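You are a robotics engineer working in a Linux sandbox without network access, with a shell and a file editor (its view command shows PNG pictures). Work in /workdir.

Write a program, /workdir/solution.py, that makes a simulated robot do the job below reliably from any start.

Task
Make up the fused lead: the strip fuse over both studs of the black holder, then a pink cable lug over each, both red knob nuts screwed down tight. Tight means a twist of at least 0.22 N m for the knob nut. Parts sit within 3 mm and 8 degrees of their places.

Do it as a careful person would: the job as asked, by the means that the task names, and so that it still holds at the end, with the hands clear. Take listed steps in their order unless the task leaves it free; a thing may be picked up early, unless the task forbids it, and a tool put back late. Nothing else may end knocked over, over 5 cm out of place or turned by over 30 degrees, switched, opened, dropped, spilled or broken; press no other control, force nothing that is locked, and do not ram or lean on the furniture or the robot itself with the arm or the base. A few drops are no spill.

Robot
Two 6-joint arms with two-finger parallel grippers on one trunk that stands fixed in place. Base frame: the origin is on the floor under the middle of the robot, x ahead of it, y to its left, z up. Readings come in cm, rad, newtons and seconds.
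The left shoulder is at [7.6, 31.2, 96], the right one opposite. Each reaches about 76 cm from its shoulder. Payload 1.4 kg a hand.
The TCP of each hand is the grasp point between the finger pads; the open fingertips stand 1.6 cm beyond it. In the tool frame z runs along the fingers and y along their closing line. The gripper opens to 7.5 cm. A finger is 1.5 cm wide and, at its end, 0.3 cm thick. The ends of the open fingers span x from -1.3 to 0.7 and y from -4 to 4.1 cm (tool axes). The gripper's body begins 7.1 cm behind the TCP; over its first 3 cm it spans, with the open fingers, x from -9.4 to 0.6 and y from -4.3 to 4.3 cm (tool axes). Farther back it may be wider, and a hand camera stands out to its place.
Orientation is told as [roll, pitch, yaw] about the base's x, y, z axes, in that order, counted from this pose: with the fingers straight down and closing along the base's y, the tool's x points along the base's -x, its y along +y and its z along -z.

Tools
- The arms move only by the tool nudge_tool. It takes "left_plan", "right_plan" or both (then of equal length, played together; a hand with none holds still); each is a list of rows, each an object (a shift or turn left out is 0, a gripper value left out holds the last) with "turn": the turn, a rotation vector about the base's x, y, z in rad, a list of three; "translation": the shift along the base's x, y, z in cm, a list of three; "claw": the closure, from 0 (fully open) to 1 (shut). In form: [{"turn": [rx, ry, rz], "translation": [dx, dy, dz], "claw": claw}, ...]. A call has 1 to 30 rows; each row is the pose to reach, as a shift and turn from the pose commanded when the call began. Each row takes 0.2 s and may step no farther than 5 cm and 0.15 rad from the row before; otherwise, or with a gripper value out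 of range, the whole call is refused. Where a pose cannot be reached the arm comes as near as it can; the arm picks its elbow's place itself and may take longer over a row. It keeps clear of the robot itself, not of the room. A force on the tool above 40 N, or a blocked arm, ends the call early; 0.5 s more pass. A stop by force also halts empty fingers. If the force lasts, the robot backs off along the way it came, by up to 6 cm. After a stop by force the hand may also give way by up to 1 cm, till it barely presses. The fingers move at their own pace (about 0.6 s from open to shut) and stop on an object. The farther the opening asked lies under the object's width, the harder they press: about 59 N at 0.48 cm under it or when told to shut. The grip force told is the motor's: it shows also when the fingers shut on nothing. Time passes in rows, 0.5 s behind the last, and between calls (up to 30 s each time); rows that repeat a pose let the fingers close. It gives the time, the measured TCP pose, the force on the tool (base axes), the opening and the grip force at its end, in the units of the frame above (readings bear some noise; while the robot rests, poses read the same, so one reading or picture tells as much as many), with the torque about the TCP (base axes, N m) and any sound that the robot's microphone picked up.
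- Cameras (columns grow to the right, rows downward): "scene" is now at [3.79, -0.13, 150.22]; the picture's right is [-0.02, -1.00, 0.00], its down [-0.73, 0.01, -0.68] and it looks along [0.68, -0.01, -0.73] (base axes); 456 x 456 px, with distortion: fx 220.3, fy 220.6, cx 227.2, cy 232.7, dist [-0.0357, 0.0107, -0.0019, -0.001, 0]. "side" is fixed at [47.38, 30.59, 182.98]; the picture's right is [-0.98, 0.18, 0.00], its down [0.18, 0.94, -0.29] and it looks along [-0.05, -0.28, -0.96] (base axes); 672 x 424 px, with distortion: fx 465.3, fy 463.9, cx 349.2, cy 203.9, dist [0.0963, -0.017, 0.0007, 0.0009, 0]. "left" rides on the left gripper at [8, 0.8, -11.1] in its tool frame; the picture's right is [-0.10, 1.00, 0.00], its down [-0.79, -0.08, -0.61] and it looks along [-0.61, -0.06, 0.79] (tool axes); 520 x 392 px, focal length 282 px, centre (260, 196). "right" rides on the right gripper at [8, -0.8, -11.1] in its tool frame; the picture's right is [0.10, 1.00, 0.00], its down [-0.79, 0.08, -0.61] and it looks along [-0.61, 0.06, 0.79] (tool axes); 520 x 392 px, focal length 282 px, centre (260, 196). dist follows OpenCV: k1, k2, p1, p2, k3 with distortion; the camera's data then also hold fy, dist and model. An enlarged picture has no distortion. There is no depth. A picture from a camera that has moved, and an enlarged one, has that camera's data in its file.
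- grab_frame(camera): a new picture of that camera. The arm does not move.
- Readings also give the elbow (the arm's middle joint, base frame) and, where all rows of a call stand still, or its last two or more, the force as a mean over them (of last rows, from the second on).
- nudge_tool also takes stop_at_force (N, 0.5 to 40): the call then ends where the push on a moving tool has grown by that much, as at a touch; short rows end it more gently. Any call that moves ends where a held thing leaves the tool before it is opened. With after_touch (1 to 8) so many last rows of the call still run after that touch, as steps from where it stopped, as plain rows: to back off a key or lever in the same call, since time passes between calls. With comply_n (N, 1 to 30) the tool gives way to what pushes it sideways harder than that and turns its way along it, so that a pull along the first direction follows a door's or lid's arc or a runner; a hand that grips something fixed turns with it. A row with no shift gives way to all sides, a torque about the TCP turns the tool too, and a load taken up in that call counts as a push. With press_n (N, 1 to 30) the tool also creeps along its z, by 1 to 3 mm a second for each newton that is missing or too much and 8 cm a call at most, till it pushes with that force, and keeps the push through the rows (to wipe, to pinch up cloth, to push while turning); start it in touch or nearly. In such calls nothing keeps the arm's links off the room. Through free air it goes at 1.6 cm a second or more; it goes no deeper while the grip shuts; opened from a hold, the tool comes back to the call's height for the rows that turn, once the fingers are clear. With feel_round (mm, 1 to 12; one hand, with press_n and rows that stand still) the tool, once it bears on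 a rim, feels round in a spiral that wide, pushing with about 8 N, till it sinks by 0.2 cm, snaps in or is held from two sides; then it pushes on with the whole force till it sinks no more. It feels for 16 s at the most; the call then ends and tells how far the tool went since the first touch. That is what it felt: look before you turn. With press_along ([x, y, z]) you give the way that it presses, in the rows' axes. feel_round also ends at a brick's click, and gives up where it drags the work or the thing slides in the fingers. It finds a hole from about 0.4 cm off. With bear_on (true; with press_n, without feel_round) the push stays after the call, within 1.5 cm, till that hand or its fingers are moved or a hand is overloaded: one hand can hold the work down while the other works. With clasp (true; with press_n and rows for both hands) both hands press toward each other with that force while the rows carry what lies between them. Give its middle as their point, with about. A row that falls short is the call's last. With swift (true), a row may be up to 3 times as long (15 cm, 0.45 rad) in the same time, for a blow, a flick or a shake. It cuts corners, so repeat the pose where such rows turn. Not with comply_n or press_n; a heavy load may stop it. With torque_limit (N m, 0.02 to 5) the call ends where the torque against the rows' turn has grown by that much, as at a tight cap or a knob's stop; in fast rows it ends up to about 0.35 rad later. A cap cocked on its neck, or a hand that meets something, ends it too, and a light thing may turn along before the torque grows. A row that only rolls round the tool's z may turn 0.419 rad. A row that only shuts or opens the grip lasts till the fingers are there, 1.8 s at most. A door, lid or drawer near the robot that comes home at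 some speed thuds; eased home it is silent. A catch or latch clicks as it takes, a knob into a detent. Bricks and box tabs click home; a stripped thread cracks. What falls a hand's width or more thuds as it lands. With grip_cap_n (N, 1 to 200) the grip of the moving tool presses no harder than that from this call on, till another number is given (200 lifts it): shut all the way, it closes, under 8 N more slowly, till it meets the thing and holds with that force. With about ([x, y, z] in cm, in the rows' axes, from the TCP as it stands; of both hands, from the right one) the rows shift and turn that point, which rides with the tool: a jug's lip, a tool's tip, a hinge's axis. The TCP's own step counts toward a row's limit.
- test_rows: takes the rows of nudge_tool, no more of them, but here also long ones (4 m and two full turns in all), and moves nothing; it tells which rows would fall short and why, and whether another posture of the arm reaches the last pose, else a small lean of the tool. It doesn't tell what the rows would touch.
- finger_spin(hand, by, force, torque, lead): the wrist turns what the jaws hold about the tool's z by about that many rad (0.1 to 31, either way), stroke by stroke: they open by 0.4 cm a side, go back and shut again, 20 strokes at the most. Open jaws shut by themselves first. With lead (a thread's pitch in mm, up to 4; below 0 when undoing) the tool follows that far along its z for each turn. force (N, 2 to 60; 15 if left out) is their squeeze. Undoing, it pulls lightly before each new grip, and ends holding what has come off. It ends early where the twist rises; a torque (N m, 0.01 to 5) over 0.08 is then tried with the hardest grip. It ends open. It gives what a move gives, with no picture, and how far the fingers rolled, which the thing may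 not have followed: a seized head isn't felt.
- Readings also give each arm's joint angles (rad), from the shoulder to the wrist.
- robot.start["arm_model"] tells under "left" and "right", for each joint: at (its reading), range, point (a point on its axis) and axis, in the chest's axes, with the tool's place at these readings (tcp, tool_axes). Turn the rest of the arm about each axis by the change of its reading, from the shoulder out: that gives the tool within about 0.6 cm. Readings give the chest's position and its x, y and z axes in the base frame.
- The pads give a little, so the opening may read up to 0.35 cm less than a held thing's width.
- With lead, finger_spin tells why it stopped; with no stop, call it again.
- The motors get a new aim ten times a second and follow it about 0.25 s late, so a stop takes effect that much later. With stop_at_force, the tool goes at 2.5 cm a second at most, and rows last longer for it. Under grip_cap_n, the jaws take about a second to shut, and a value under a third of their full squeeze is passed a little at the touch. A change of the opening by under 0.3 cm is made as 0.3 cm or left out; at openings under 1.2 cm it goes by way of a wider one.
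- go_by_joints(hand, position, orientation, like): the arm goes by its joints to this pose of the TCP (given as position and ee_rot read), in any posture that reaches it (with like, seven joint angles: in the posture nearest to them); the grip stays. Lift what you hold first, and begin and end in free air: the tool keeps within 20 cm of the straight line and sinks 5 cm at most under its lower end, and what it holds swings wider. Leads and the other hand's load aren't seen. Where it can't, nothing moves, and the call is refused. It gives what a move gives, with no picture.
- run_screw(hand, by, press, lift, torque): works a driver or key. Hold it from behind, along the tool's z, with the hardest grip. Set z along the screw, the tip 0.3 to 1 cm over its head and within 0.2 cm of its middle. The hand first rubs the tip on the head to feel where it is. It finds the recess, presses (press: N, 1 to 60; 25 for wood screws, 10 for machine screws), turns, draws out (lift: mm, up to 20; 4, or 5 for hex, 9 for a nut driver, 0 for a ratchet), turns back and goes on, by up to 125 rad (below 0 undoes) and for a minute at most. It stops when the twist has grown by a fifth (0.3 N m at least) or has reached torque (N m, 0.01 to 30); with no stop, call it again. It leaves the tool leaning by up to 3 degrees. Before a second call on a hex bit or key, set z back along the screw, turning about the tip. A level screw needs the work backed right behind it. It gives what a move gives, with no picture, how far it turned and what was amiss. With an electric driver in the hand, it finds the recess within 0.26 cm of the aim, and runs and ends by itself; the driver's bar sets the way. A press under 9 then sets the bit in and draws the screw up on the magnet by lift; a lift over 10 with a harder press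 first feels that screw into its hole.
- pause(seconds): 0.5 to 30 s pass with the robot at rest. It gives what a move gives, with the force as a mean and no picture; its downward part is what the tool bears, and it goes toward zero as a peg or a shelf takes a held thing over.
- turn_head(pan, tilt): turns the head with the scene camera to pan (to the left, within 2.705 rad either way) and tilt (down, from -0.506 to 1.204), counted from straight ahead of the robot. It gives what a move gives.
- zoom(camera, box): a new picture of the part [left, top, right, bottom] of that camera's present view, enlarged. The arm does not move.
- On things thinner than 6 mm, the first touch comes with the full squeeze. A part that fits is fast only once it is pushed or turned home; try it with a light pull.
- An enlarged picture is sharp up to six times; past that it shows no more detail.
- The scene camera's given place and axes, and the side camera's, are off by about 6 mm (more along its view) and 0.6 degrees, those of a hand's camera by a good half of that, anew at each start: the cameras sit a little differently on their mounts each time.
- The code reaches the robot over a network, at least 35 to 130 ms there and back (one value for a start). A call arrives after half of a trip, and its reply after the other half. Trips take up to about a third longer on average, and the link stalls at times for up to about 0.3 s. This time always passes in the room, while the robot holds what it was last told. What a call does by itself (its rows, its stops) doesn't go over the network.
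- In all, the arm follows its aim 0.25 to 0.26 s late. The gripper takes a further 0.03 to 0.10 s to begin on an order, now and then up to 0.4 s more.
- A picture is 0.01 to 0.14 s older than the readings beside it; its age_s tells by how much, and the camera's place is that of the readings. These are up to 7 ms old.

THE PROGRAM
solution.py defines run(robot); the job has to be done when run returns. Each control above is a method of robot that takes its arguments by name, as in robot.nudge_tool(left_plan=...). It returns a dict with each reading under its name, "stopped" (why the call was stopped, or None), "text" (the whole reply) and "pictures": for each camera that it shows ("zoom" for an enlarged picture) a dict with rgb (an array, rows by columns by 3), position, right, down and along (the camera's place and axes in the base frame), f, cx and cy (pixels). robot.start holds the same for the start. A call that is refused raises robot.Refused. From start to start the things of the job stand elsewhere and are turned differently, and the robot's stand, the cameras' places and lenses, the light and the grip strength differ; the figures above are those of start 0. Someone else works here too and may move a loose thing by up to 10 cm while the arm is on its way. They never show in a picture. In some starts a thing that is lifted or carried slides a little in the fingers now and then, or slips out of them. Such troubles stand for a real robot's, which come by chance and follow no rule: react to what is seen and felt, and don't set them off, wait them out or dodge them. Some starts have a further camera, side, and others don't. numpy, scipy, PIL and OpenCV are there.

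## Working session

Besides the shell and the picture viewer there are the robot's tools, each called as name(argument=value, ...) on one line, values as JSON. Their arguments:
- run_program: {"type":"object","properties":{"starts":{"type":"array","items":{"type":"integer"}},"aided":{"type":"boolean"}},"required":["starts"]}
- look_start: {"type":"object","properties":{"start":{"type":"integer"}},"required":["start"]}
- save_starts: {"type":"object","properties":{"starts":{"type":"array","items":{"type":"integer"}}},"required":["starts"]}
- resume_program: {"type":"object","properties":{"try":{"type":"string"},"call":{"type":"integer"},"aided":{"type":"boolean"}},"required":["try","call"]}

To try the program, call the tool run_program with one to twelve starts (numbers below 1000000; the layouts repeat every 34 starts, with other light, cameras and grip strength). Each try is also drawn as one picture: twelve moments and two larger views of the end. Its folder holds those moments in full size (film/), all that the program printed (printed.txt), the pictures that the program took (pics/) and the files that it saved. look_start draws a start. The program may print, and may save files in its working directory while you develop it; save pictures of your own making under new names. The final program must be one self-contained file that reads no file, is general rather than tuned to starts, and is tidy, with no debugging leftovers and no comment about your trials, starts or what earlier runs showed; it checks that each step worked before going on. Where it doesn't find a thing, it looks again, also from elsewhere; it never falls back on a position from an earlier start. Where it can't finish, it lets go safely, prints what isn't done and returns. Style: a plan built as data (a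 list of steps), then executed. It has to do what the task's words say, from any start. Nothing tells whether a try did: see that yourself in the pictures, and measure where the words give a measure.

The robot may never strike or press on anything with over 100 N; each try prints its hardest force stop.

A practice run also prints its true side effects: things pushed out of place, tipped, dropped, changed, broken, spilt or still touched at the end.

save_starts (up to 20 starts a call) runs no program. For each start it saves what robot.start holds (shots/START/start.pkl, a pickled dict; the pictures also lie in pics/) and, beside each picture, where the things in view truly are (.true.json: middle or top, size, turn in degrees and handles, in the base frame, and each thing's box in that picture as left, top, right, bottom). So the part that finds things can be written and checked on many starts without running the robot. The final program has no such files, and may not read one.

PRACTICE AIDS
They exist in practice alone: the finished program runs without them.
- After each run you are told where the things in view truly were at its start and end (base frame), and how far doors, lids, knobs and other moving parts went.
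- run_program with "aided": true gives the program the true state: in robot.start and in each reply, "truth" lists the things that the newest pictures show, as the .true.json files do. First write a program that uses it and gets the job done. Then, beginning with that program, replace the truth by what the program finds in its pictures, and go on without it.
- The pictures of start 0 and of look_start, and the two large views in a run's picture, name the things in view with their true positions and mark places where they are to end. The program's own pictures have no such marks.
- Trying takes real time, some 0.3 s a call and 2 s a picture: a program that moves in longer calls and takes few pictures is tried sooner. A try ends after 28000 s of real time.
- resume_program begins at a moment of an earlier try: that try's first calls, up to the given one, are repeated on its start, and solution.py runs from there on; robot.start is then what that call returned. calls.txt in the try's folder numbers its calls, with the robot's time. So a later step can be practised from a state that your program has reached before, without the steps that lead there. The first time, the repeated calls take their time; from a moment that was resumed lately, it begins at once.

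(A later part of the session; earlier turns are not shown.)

```bash
cd /workdir && ls src dev && wc -l src/* && cat src/40_arm*
```

```text
dev:
a1.py
base.py
c1.py
c2.py
c3.py
c4.py
c5.py
dbg.py
e1.py
e2.py
e3.py
e4.py
e5.py
ev.sh
kin0.py
lay.py
lay2.py
log.py
m1.png
m2.png
mont.py
names.py
peek.py
s1.py
shapes_p.py
stop.py
sub.py
t1.py
t2.py
t3.py
t4.py
t5.py
vlib.py
x1.py
x2.py
x3.py
x4.py
x5.py
x6.py
x7.py
y1.py
y2.py
y3.py
y4.py
y5.py
y6.py
y7.py
y8.py
z1.py
z2.py
z3.py
z4.py
z5.py
z6.py
z7.py

src:
00_head.py
10_geometry.py
20_shapes.py
25_parts.py
30_vision.py
32_finding.py
34_ground.py
36_kinds.py
40_arm.py
50_planning.py
60_scene.py
70_handling.py
75_screwing.py
80_job.py
   15 src/00_head.py
   82 src/10_geometry.py
  106 src/20_shapes.py
   97 src/25_parts.py
  150 src/30_vision.py
  181 src/32_finding.py
   73 src/34_ground.py
   82 src/36_kinds.py
  323 src/40_arm.py
  167 src/50_planning.py
  252 src/60_scene.py
  142 src/70_handling.py
  161 src/75_screwing.py
  228 src/80_job.py
 2059 total
# ---------------------------------------------------------------- the arms

DOWN = np.diag([-1.0, 1.0, -1.0])        # the tool's axes at roll = pitch = yaw = 0
BASES = {"left": np.array([6.0, 30.0, 96.0]), "right": np.array([6.0, -30.0, 96.0])}
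SHOULDER, UPPER_ARM, FOREARM, WRIST = 2.0, 26.4, math.hypot(24.5, 6.0), 7.4
ELBOW_BEND, LEAST_BEND = math.atan2(6.0, 24.5), 0.15
TCP_FROM_WRIST = np.array([4.4, 0.0, 16.63])
JOINT_LOW = np.array([-2.58, -1.536, ELBOW_BEND + LEAST_BEND, -1.536, -1.536, -2.059])
JOINT_HIGH = np.array([2.58, 2.059, 3.054, 1.536, 1.536, 2.059])
FRICTION = np.array([0.0065, 0.025, 0.015, 0.015, 0.012, 0.012])    # how far each joint trails its command
ARRIVAL = np.array([-1, 1, 1, -1, 1, -1])    # the ways for joints that have none; those of base and lean cancel
FULL_GAP = 7.5
CARRY_LEVEL = 92.0


def forward(hand, q):
    """The tool pose at these joint angles: base, shoulder, elbow and the wrist's pitch, lean and roll."""
    base, shoulder, elbow, pitch, lean, roll = q
    links = np.array([shoulder, shoulder + elbow - ELBOW_BEND, shoulder + elbow + pitch])
    lengths = np.array([UPPER_ARM, FOREARM, WRIST])
    wrist = rot(base * Z) @ (SHOULDER + lengths @ np.sin(links), 0, lengths @ np.cos(links))
    R = rot(base * Z) @ rot((links[2] - math.pi) * Y) @ rot(lean * X) @ rot(roll * Z) @ DOWN
    return pose(R, BASES[hand] + wrist + R @ TCP_FROM_WRIST)


def joints(hand, T):
    """The joint angles for one tool pose or many; beyond its reach the arm comes out stretched."""
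    R = T[..., :3, :3]
    wrist = T[..., :3, 3] - R @ TCP_FROM_WRIST - BASES[hand]
    base = np.arctan2(wrist[..., 1], wrist[..., 0])
    c, s, M = np.cos(base)[..., None], np.sin(base)[..., None], R @ DOWN
    out, across = c * M[..., 0, :] + s * M[..., 1, :], c * M[..., 1, :] - s * M[..., 0, :]
    slope = np.arctan2(out[..., 2], M[..., 2, 2])
    r = np.hypot(wrist[..., 0], wrist[..., 1]) - SHOULDER + WRIST * np.sin(slope)
    z = wrist[..., 2] + WRIST * np.cos(slope)
    fold = np.clip((r * r + z * z - UPPER_ARM ** 2 - FOREARM ** 2) / (2 * UPPER_ARM * FOREARM), -1, math.cos(LEAST_BEND))
    bend = np.arccos(fold)
    shoulder = np.arctan2(r, z) - np.arctan2(FOREARM * np.sin(bend), UPPER_ARM + FOREARM * fold)
    elbow = bend + ELBOW_BEND
    return np.stack([base, shoulder, elbow, slope + math.pi - shoulder - elbow,
                     np.arcsin(np.clip(-across[..., 2], -1, 1)), np.arctan2(across[..., 0], across[..., 1])], -1)


def room(q):
    """How far the joints are from their nearest limit; a cm of reach that is left counts as a tenth of a radian."""
    reach = (UPPER_ARM + FOREARM) * (1 - np.cos((q[..., 2] - ELBOW_BEND) / 2))
    return np.minimum(np.minimum(q - JOINT_LOW, JOINT_HIGH - q).min(-1), (reach - 0.4) / 10)


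def limited(q):
    return np.clip(q, JOINT_LOW + 0.01, JOINT_HIGH - 0.01)


def alike(tools, T, distance):
    """Which of the poses lie near another and are turned much as it is."""
    return ((np.linalg.norm(tools[..., :3, 3] - T[:3, 3], axis=-1) < distance)
            & (np.sum(tools[..., :3, :3] * T[:3, :3], (-1, -2)) > 2.9))


def way_in(tool):
    """The way down that keeps what lies between the jaws between them."""
    closing = tool[..., :3, 1]
    return unit(closing[..., 2:] * closing - Z)


def backed_off(tool, distance):
    backed = tool.copy()
    backed[..., :3, 3] -= distance * way_in(tool)
    return backed


def claw_for(gap):
    return float(np.clip(1 - gap / FULL_GAP, 0, 1))


def camera_pose(picture):
    u, _, vt = np.linalg.svd(np.c_[picture["right"], picture["down"], picture["along"]])
    return pose(u @ vt, picture["position"])


class Trouble(Exception):
    """A step did not go as it should."""


class Link:
    """The robot, and the latest readings of its arms."""

    def __init__(self, robot):
        self.robot, self.latest = robot, robot.start

    def call(self, control, **arguments):
        try:
            reply = getattr(self.robot, control)(**arguments)
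        except self.robot.Refused as refusal:
            raise Trouble(f"{control} was refused: {refusal}") from refusal
        if "left_position" in reply:
            self.latest = reply
        return reply


class Arm:
    """One arm. Goals are true poses; readings and commands differ from them by slant and offset."""

    def __init__(self, link, hand):
        self.link, self.hand = link, hand
        self.slant, self.offset = np.zeros(3), np.zeros(3)
        self.aim = self.reading
        self.picture = link.robot.start["pictures"][hand]
        self.mount = inv(self.reading) @ camera_pose(self.picture)
        self.lag = np.zeros(6)
        self.failures = []    # tool poses at which something went wrong
        self.side = 1 if hand == "left" else -1
        self.parked = pose(rot(1.25 * self.side * Z) @ DOWN, (15, 57 * self.side, 102))

    def sensor(self, name):
        return np.array(self.link.latest[f"{self.hand}_{name}"], float)

    @property
    def reading(self):
        return pose(Rotation.from_euler("xyz", self.sensor("ee_rot")).as_matrix() @ DOWN, self.sensor("position"))

    @property
    def gap(self):
        return float(self.sensor("finger_gap"))

    @property
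    def tool(self):
        return self.as_true(self.reading)

    @property
    def aimed(self):
        return self.as_true(self.aim)

    @property
    def holds(self):
        return self.gap > 0.4 and self.sensor("gripper_force") > 5

    def misgivings(self, tools):
        """A cost for poses that are like one that failed."""
        return sum(1.5 * alike(tools, T, 2.5) for T in self.failures)

    @contextmanager
    def attempt(self, tool):
        """Remembers a pose if what is done there fails."""
        try:
            yield
        except Trouble:
            self.failures.append(tool)
            raise

    def is_over(self, tools):
        return alike(tools, self.tool, 7)

    def as_true(self, read):
        return pose(rot(self.slant) @ read[:3, :3], read[:3, 3] + self.offset)

    def as_read(self, goal):
        read = goal.copy()
        read[..., :3, :3] = rot(-self.slant) @ goal[..., :3, :3]
        read[..., :3, 3] -= self.offset
        return read

    def joints_for(self, goal):
        return joints(self.hand, self.as_read(goal))

    def sees(self, tool, point):
        """Whether, from this pose, the hand's camera sees a point past the robot's plate."""
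        return along_sight((tool @ self.mount)[:3, 3], point, PLATE_SPAN[1])[0] > PLATE_EDGE + 2 + self.offset[0]

    def correct(self, tool):
        """Takes this for the true pose of the tool at the present reading."""
        self.slant = rotvec(tool[:3, :3] @ self.reading[:3, :3].T)
        self.offset = tool[:3, 3] - self.reading[:3, 3]

    def play(self, path, gap=None, **options):
        """Commands one set of joint angles after the other, a row each, with the fingers kept off the robot's plate."""
        fingers = np.array([finger_rings(side, max(self.gap, gap or 0)) for side in (-1, 1)])
        aims = [forward(self.hand, limited(q)) for q in path]
        aims = [shift(max(0.0, PLATE_MARGIN - off_plate(apply(T, fingers)).min()) * X) @ T for T in aims]
        for first in range(0, len(aims), 30):
            batch = aims[first:first + 30]
            rows = [{"translation": (T[:3, 3] - self.aim[:3, 3]).tolist(),
                     "turn": rotvec(T[:3, :3] @ self.aim[:3, :3].T).tolist(),
                     **({} if gap is None else {"claw": claw_for(gap)})} for T in batch]
            reply = self.link.call("nudge_tool", **{f"{self.hand}_plan": rows}, **options)
            self.aim = batch[-1]
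            short = [key for key in reply if "out of reach" in key]
            if reply["stopped"] or short:
                self.aim = self.reading
                raise Trouble(f"the {self.hand} arm was stopped: {reply['stopped'] or short[0]}")

    def between(self, first, last, step, angle):
        """Joint angles from first to last, so that the tool steps no farther than step and angle."""
        for count in itertools.count(max(1, int(np.abs(last - first).max() / (2 * angle)))):
            path = np.linspace(first, last, count + 1)
            poses = [forward(self.hand, q) for q in path]
            if np.all(np.array([gap_between(*pair) for pair in zip(poses, poses[1:])]) < (step, angle)):
                return list(path[1:])

    def through(self, stations, step=3.5, angle=0.13, wait=0, rest=1, **options):
        """Passes through sets of joint angles, standing still for some rows before and after."""
        if options.get("gap") and self.holds and gap_between(self.aim, self.reading)[1] > 0.04:
            self.through([joints(self.hand, pose(self.reading[:3, :3], self.aim[:3, 3]))])    # unwinds before it lets go
        path = [limited(joints(self.hand, self.aim))] * (1 + wait)
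        for q in stations:
            path += self.between(path[-1], limited(q), step, angle)
        self.play(path[1:] + path[-1:] * rest, **options)

    def raised(self, T, level):
        """Joint angles for a pose lifted to a level, and drawn in as far as the arm needs."""
        T = shift(max(0.0, level - T[2, 3]) * Z) @ T
        inward = unit((BASES[self.hand] - T[:3, 3]) * (1, 1, 0))
        options = self.joints_for(np.array([shift(d * inward) @ T for d in np.arange(0, 12, 0.5)]))
        return limited(options[np.argmax(options[:, 2] > JOINT_LOW[2] + 0.08)])

    def travel(self, goal, level=CARRY_LEVEL, **options):
        """Goes up to a level, across, and down to a pose."""
        distance, angle = gap_between(self.aimed, goal)
        stations = []
        if distance > 4 or angle > 0.3:
            for q in np.linspace(self.raised(self.aimed, level), self.raised(goal, level), 7):
                stations.append(self.raised(self.as_true(forward(self.hand, q)), level))
        self.through(stations + [self.raised(goal, 0)], **options)

    def park(self):
        """Stands the hand aside, out of the scene camera's way."""
        if gap_between(self.aim, self.parked)[0] > 1:
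            self.travel(self.as_true(self.parked), 96)

    def resync(self):
        """Parks by the joints, which makes the commanded pose known again after a stop."""
        self.link.call("go_by_joints", hand=self.hand, position=self.parked[:3, 3].tolist(),
                       orientation=rotvec(self.parked[:3, :3] @ DOWN).tolist())
        self.aim, self.lag = self.parked, np.zeros(6)

    def slide(self, motion, step=0.5, **options):
        """Applies a motion, given in true coordinates, to the commanded pose along a straight way."""
        start = self.aimed
        end = motion @ start
        count = 1 + int(gap_between(start, end)[0] / 2)
        self.through([self.raised(blend(start, end, (i + 1) / count), 0) for i in range(count)], step, **options)

    def withdraw(self, distance, **options):
        self.slide(shift(-distance * way_in(self.aimed)), 0.9, **options)

    def follow(self, tools, gap=None, **options):
        """Passes through tool poses, making up for the joints' friction; the jaws move before that."""
        path = self.joints_for(np.array(tools))
        path += FRICTION * np.clip(np.gradient(path, axis=0) / 0.004, -1, 1)
        self.through(list(path), angle=0.145, rest=2, wait=0 if gap is None else 2, gap=gap, **options)

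    def orbit(self, tool, centre, first, last, **options):
        """Takes a tool pose round a vertical axis from one angle to another."""
        angles = np.linspace(first, last, 2 + int(abs(last - first) / 0.12))
        self.follow([turn(a * Z, centre) @ tool for a in angles], **options)

    def settle(self, goal, way=-Z, tolerance=0.08, tries=3):
        """Arrives at a pose along a way, every joint from a known side, so that friction repeats."""
        wanted = self.joints_for(goal)
        run_up = self.joints_for(shift(-1.8 * way) @ goal) - wanted
        sides = np.where(np.abs(run_up) > FRICTION / 3, -np.sign(run_up), ARRIVAL)
        run_up = -sides * np.maximum(np.abs(run_up), 2.5 * FRICTION)
        for _ in range(tries):
            command = wanted + sides * FRICTION + self.lag
            self.through([command + run_up], rest=2)
            self.play(list(np.linspace(command + run_up, command, 7)[1:]) + [command] * 2)
            self.lag = self.lag + 0.8 * np.clip(wanted - joints(self.hand, self.reading), -0.03, 0.03)
            miss = self.tool[:3, 3] - goal[:3, 3]
            if norm(miss - 0.7 * way * (miss @ way)) < tolerance:
                break

    def reach_for(self, goal):
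        """Brings the open fingers to a pose, or eases off what they meet on the way; returns how far they stay short."""
        way, lag = way_in(goal), self.lag
        self.settle(goal, way, 0.12, 2)
        short = float((goal[:3, 3] - self.tool[:3, 3]) @ way)
        if short > 0.3:
            self.lag = lag
            self.settle(shift(-(short + 0.1) * way) @ goal, way, tries=1)
        return short

    def set_gap(self, gap, rows=2, **options):
        self.through([], wait=rows, rest=0, gap=gap, **options)

    def look(self, point=None, radius=None):
        """A picture of the hand's camera, enlarged round a point if one is given."""
        camera = self.tool @ self.mount
        if point is None:
            view = View(self.link.call("grab_frame", camera=self.hand)["pictures"][self.hand], camera)
        else:
            box = box_round(View(self.picture, camera), point, radius)
            view = View(self.link.call("zoom", camera=self.hand, box=box)["pictures"]["zoom"], camera)
        view.cover += [(fingers_shape(self.gap), self.tool), (ROBOT_PLATE, shift(self.offset))]
        return view


class Head:
    """The scene camera."""

    def __init__(self, link):
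        self.link, self.whole = link, None

    def aim(self, tilt):
        self.link.call("turn_head", pan=0.0, tilt=tilt)
        picture = self.link.call("grab_frame", camera="scene")["pictures"]["scene"]
        self.whole = View(picture, camera_pose(picture))

    def look(self, point, radius):
        box = box_round(self.whole, np.asarray(point, float), radius)
        picture = self.link.call("zoom", camera="scene", box=box)["pictures"]["zoom"]
        view = View(picture, camera_pose(picture))
        view.cover.append((ROBOT_PLATE, np.eye(4)))
        return view


def box_round(view, point, radius):
    """The part of a picture, in the picture's proportions, that shows a ball round a point."""
    half = view.size / view.size.min() * radius * view.scale(point)
    half = np.clip(half, view.size / 12, view.size / 2)
    middle = np.clip(view.project(point), half, view.size - half)
    return [int(round(v)) for v in (*(middle - half), *(middle + half))]
```

```bash
cd /workdir && cat src/50_planning* src/70_handling*
```

```text
# ---------------------------------------------------------------- choosing grips

def hand_points(closed, opened):
    """Points on the fingers' ends, and on the rest of the hand, in the tool frame."""
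    def outline(gap, sections, count):
        rings = np.array([finger_rings(side, gap)[i] for side in (-1, 1) for i in sections])
        return np.linspace(rings[:, [0, 3]], rings[:, [1, 2]], count).reshape(-1, 3)

    def lattice(*spans):
        return np.array(list(itertools.product(*(np.linspace(*span) for span in spans))))

    ends = np.concatenate([outline(closed, [0], 2), outline(opened, [0], 2), outline(opened, [1, 2], 3)])
    rest = np.concatenate([outline(opened, [3, 4], 4), lattice((-9.4, 0.6, 5), (-5.5, 5.5, 5), (-7.1, -7.1, 1)),
                           lattice((-9.4, 0.6, 2), (-5.5, 5.5, 2), (-18, -11, 2)),
                           lattice((6.5, 9.5, 2), (-2.2, 2.2, 3), (-12.6, -9.6, 2))])
    return ends, rest


def spread(tools, points):
    return points @ tools[..., :3, :3].swapaxes(-1, -2) + tools[..., None, :3, 3]


class Obstacles:
    """What a hand must keep off, and what it had better keep off."""

    MARGIN = 0.6    # over the ground, for all of the hand but the fingers' ends

    def __init__(self, fixed, loose):
        self.fixed, self.loose = fixed, fixed.with_parts(loose)
        self.layers = [(fixed.widened(0.25), fixed.widened(1.25)), (self.loose.widened(0.25), self.loose.widened(1.25)),
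                       (self.loose.widened(0.75), self.loose.widened(2.5))]

    def overlaps(self, tools, hand):
        """How deep each tool pose is in fixed things, in loose things, and in their surroundings."""
        ends, rest = (spread(tools, points) for points in hand)
        at_ends, at_rest = Grid.index(ends), Grid.index(rest)
        return [np.maximum((fine.z[at_ends] - ends[..., 2]).max(-1),
                           (coarse.z[at_rest] + self.MARGIN - rest[..., 2]).max(-1)).clip(0)
                for fine, coarse in self.layers]


def off_robot(arm, tools, hand):
    """How much room the hand has to spare to the robot's plate and to its arm's base, in place and on the way there."""
    spare, near = np.full(len(tools), 9.0), tools[:, 0, 3] - arm.offset[0] < PLATE_EDGE + 20
    points = np.concatenate(hand)
    wanted = PLATE_MARGIN + np.where(points[:, 2] > -6, 0.2, -0.3)
    for distance in (0, 2, 4):
        at = spread(arm.as_read(backed_off(tools[near], distance)), points)
        off_base = np.linalg.norm((at - BASES[arm.hand])[..., :2], axis=-1) - 7.5
        spare[near] = np.minimum(spare[near], np.minimum(off_plate(at) - wanted, off_base).min(-1))
    return spare


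def tool_costs(arms, tools, obstacles, hand, allowance=0.3, skew=(0, 0, 0)):
    """The cost of each tool pose for each arm, and how far the pose has to be raised; the obstacles lie off by skew."""
    flat = tools.reshape(-1, 4, 4)
    costs, raises = np.full((len(arms), len(flat)), NEVER), np.zeros(len(flat))
    steep = np.flatnonzero(flat[:, 2, 2] < -math.cos(56 * DEG))
    for chosen in np.array_split(steep, 1 + len(steep) // 4000):
        some = flat[chosen]
        fixed, loose, close = obstacles.overlaps(inv(shift(skew)) @ some, hand)
        cost = (1.2 * np.arccos(-some[:, 2, 2].clip(-1, 1)) ** 2 + 3 * some[:, 2, 1] ** 2 + 1.5 * fixed
                + (loose > fixed + 0.1) * (4 + loose) + 0.5 * (close > loose + 0.2))
        cost[fixed > allowance], raises[chosen] = NEVER, fixed
        for row, arm in zip(costs, arms):
            spare = np.minimum(room(arm.joints_for(some)), room(arm.joints_for(backed_off(some, 3.5))))
            good = (spare > 0.05) & (cost < NEVER)
            clear = off_robot(arm, some[good], hand)
            row[chosen[good]] = (cost[good] + arm.misgivings(some[good]) + 0.04 / spare[good]
                                 + np.where(clear > -0.3, 1.5 * (1.5 - clear).clip(0) ** 2, NEVER))
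    return costs.reshape(len(arms), *tools.shape[:-2]), raises.reshape(tools.shape[:-2])


def grip_costs(arms, kind, poses, obstacles, allowance=0.3, skew=(0, 0, 0)):
    """Costs by arm, pose of the part, its spin and the grip."""
    tools = np.array(poses)[:, None, None] @ (kind.spins[:, None] @ kind.tools)
    return tool_costs(arms, tools, obstacles, hand_points(kind.widths[1] - 0.4, kind.opening), allowance, skew)


@dataclass
class Move:
    """One pick and one putting down."""
    part: Part
    arm: "Arm"
    grip: np.ndarray    # the tool's pose in the part's frame
    goal: np.ndarray    # the part's pose when it is let go
    fits: bool          # whether that is its place on the holder
    cost: float         # of this move and those that have to follow

    @property
    def tool(self):
        return self.part.pose @ self.grip


def resting_places(kind, obstacles, holder):
    """Free places on the front of the pallet: pairs of the pose when let go and the pose at rest."""
    clear = obstacles.loose.widened(1.5)
    outline = at_height(circle(1.5, n=8), 0) if kind is NUTS else np.r_[kind.shape.corners[::8], [kind.core]]
    if kind is LUGS:
        outline = np.r_[outline, STRAIGHT_CABLE]
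    places = []
    for R in turns(Z, range(0, 360, 30)):
        free = []
        for x, y in itertools.product((-8, -11, -14), range(-24, 25, 4)):
            at = apply(holder, (x, y, 0))
            points = at + (outline - kind.core) @ R.T
            if (clear.height(points).max() < PALLET_TOP + 0.1 and within(points, holder, (-19, -5.5, -36, 36)).all()
                    and obstacles.layers[2][1].height(at) < PALLET_TOP + 0.1):
                free.append((abs(at[0] - 36) + 0.3 * abs(abs(at[1]) - 12), at))
        kept = []
        for _, at in sorted(free, key=lambda place: place[0]):
            if len(kept) < 4 and all(norm(at - other) > 7 for other in kept):
                kept.append(at)
        for at, pair in itertools.product(kept, kind.falls):
            places.append([pose(R @ P, at - (R @ P @ kind.core) * (1, 1, 0) - (kind.shape.corners @ P[2]).min() * Z)
                           for P in pair])
    return places


def pick_costs(part, arms, obstacles):
    """Costs by arm, spin and grip, and how far each grip has to be raised; a hand that is there already comes cheaper."""
    kind = part.kind
    body = apply(part.pose, kind.body) - part.skew
    sunk = np.clip((obstacles.fixed.widened(-0.5).height(body) - body[:, 2]).max(), 0, 1.4)
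    costs, raises = grip_costs(arms, kind, [part.pose], obstacles, 1.6, part.skew - sunk * Z)
    there = np.array([arm.is_over(part.pose @ kind.spins[:, None] @ kind.tools) for arm in arms])
    return costs[:, 0] + 20 * (raises[0] - 0.3).clip(0) - 0.8 * there, raises[0]


def plan_move(part, seats, arms, obstacles, at_seat, holder, may_fit, regrip):
    """The first move of the cheapest way to get a part onto one of its seats, by way of resting places if need be.

    seats are pairs of a pose and its cost; at_seat are the obstacles that will stand round them;
    regrip is the cost of one more putting down.
    """
    kind = part.kind
    now, shallow = pick_costs(part, arms, obstacles)
    fitting = grip_costs(arms, kind, [shift(0.2 * Z) @ seat for seat, _ in seats], at_seat)[0]
    if kind is NUTS:    # the hand goes on to give it a sixth of a turn
        fitting = (fitting + np.roll(fitting, 1, 2)) / 2
    fitting = 2 * fitting + kind.fit_costs + np.array([cost for _, cost in seats])[:, None, None]
    goals, ends, raises = [seat for seat, _ in seats], fitting, np.zeros(fitting.shape[1:])
    if not may_fit or (now.min(1) + fitting.min((1, 2))).min() > regrip + 0.5:
        places = resting_places(kind, obstacles, holder)
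        if places:
            let_go, at_rest = zip(*places)
            putting, lifts = grip_costs(arms, kind, let_go, obstacles, 0.9)
            putting += np.array([0.6 * (A[2, 2] != B[2, 2]) + 0.3 * tilt_of(A) for A, B in places])[:, None, None]
            taking, onward = grip_costs(arms, kind, at_rest, obstacles)[0].min(2), fitting.min((1, 2))
            for _ in range(3):
                worth = (taking + onward[:, None]).min((0, 2)).clip(None, 40) + regrip
                onward = np.minimum(onward, (putting.min(2) + worth[:, None]).min(1))
            goals, raises = goals + list(let_go), np.concatenate([raises, lifts])
            ends = np.concatenate([fitting if may_fit else fitting + NEVER, putting + worth[:, None, None]], 1)
        elif not may_fit:
            return None
    total = now.min(1) + ends.min((1, 2))
    a, k = np.unravel_index(total.argmin(), total.shape)
    if total[a, k] == NEVER:
        return None
    taken = now[a, :, k].argmin()
    grip = inv(part.pose) @ shift(shallow[taken, k] * Z) @ part.pose @ kind.spins[taken] @ kind.tools[k]
    g, s = np.unravel_index(ends[a, :, :, k].argmin(), ends.shape[1:3])
    goal = shift(raises[g, s, k] * Z) @ goals[g] @ kind.spins[s] @ inv(kind.spins[taken])
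    return Move(part, arms[a], grip, goal, bool(g < len(seats)), float(total[a, k]))


# ---------------------------------------------------------------- picking and placing

class Load:
    """A part in a hand."""

    def __init__(self, arm, kind, grip):
        self.arm, self.kind, self.grip = arm, kind, grip
        self.held, self.taken_at = inv(grip), arm.tool

    @property
    def pose(self):
        return self.arm.tool @ self.held

    def tool_for(self, goal):
        """The tool pose that puts the part at a goal; a nut's turn about its axis does not matter."""
        spin = heading((self.grip @ self.held)[:, 0]) if self.kind is NUTS else 0.0
        return goal @ pose(rot(spin * Z)) @ inv(self.held)

    def check_grip(self):
        if not self.kind.widths[0] - 0.15 < self.arm.gap < self.kind.widths[1] + 0.15:
            raise Trouble(f"the {self.arm.hand} hand does not hold the {self.kind.name}")

    def measure(self, view=None):
        """Finds where the part is between the fingers; it may have slid or swivelled."""
        self.check_grip()
        kind, core = self.kind, apply(self.pose, self.kind.core)
        view = view or self.arm.look(core, kind.radius + 0.7)
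        patch, play = Patch(view, core, kind.radius + 1.2), (0.15, 0.15, 0.15, 0.05, 0.05, 0.05)
        part = best_fit(kind, patch, [(0, self.pose)], play, 0.2)
        if part.trust < TRUSTED:
            swivelled = [turn(a * DEG * self.arm.tool[:3, 1], core) @ self.arm.tool @ inv(self.grip)
                         for a in (0, 10, -10, 22, -22, 40, -40)]
            other = best_fit(kind, patch, [(0, patch.slide(kind, T)[1]) for T in swivelled], 2 * np.array(play))
            part = other if other.trust > part.trust + 0.1 else part
        if part.trust < RECOGNISED - 0.1:
            raise Trouble(f"the {kind.name} is not to be seen between the fingers")
        self.held = inv(self.arm.tool) @ part.pose
        return part

    def carry(self, tool):
        """Travels to a tool pose, so high that a cable stays off the work where the hand tips it down on the way."""
        arm, end = self.arm, apply(self.held, STRAIGHT_CABLE[-1] if self.kind is LUGS else self.kind.core)
        dip = -min(forward(arm.hand, q)[2, :3] @ end for q in np.linspace(*arm.joints_for(np.array([arm.aimed, tool])), 9))
        arm.travel(tool, CARRY_LEVEL + max(0.0, dip - 2), step=3.0)

    def release(self):
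        self.arm.slide(shift(0.5 * Z))
        self.arm.set_gap(self.arm.gap + 1.0)
        self.arm.withdraw(4.5, rest=3)

    def lay_down(self, tool):
        self.carry(backed_off(tool, 4))
        self.arm.settle(shift(-0.1 * Z) @ tool, way_in(tool), tries=1)
        self.release()


def approach(scene, move):
    """Brings the open hand over the part, and notes where the hand's camera finds it."""
    arm, part, kind = move.arm, move.part, move.part.kind
    scene.park(but=arm)
    peeks = [turn(a * DEG * Y, part.core) @ backed_off(move.tool, 4) for a in range(0, 41, 5)]
    arm.travel(next((T for T in peeks if arm.sees(T, part.core)), peeks[-1]), gap=kind.opening, rest=3)
    others = [other for other in scene.loose + scene.seated_parts(kind) if other.kind is kind and other is not part]
    seen = scene.close_up(kind, arm.look, part.core, [part.pose], 3.5)
    if seen.trust < RECOGNISED or not is_new(seen, others):
        raise Trouble(f"the {kind.name} is no longer where it was")
    part.skew = seen.core - along_sight(part.eye, part.core - part.skew, seen.core[2])
    if norm(part.skew) > 2.2:    # it has been moved
        part.eye, part.skew = seen.eye, seen.skew
    part.place(min((seen.pose @ spin for spin in kind.spins), key=lambda T: gap_between(T, part.pose)[1]))
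    if not arm.sees(peeks[0], part.core):
        arm.travel(peeks[0], level=0)


def pick(move):
    arm, part, kind = move.arm, move.part, move.part.kind
    arm.travel(backed_off(move.tool, 4), level=0)
    arm.settle(backed_off(move.tool, 1.8), way_in(move.tool), tries=2)
    if arm.sees(arm.tool, part.core):
        patch = Patch(arm.look(part.core, kind.radius + 1), part.core, kind.radius + 1)
        starts = [(0, part.pose), (0, patch.slide(kind, part.pose)[1])]
        part = best_fit(kind, patch, starts, (0.3, 0.3, 0.3, 0.04, 0.04, 0.1))
        if part.trust < RECOGNISED:
            raise Trouble(f"the {kind.name} is no longer where it was")
    if arm.reach_for(part.pose @ move.grip) > 0.8:
        raise Trouble(f"the fingers do not go round the {kind.name}")
    arm.set_gap(0, 3, grip_cap_n=200)
    return Load(arm, kind, move.grip)


def line_up(scene, load, goal):
    """Brings a held part to a pose just over the studs, correcting by pictures."""
    for round_, spare in enumerate((1.2, 0, 0, 0, 0, 0)):
        load.arm.settle(load.tool_for(shift(spare * Z) @ goal))
        part = load.measure(scene.register(load.arm, (load.kind, load.held), 0.3 if round_ else 1.2))
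        askew = 0 if load.kind is not FUSES else abs(wrap(heading((inv(goal) @ part.pose)[:, 0]))) * STUD_Y
        if round_ and max(norm((part.pose - goal)[:2, 3]), askew) < 0.05 + 0.02 * round_:
            break


def put_on(scene, load, goal, side):
    """Lowers a part over its studs and lets go; if it comes to stand on them, it is aimed anew."""
    arm, kind = load.arm, load.kind
    stud, bias = STUD_TOP - SEAT_LEVELS[kind], np.zeros(3)
    load.carry(load.tool_for(shift((stud + 3.5) * Z) @ goal))
    for trial in 0.2 * np.array([0 * X, 0 * X, Y, -Y, X, -X]):
        line_up(scene, load, shift((stud + 0.5) * Z + bias + trial) @ goal)
        arm.slide(shift((goal[2, 3] + max(stud - 1.25, -0.7) - load.pose[2, 3]) * Z), 0.25, rest=3)
        miss, above = scene.off_seat(load.measure(scene.register(arm, (kind, load.held))), side)
        if norm(miss) < 0.3 and (kind is NUTS or above < stud - 0.4):
            break
        bias = np.clip(bias + 0.7 * (trial - miss), -0.4, 0.4)
        arm.slide(shift(3 * Z))
    else:
        raise Trouble(f"the {kind.name} does not go over the stud")
    if kind is NUTS:
        arm.orbit(shift(-0.2 * Z) @ load.tool_for(goal), goal[:3, 3], 0, -STROKE)
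    else:
        arm.slide(shift(-(above + 0.3) * Z), 0.25)
    load.release()


def carry_out(scene, move, side):
    """Picks the part and takes it to the goal; if that fails with the part in hand, it is laid back."""
    arm = move.arm
    load = pick(move)
    try:
        load.check_grip()
        arm.withdraw(5, rest=2)
        load.measure()
        if move.fits:
            put_on(scene, load, move.goal, side)
        else:
            load.lay_down(load.tool_for(move.goal))
    except Trouble:
        arm.failures.append(move.goal @ move.grip)
        if arm.holds and gap_between(arm.tool, load.taken_at)[0] > 1:
            arm.withdraw(3)
            load.lay_down(load.taken_at)
        raise
```

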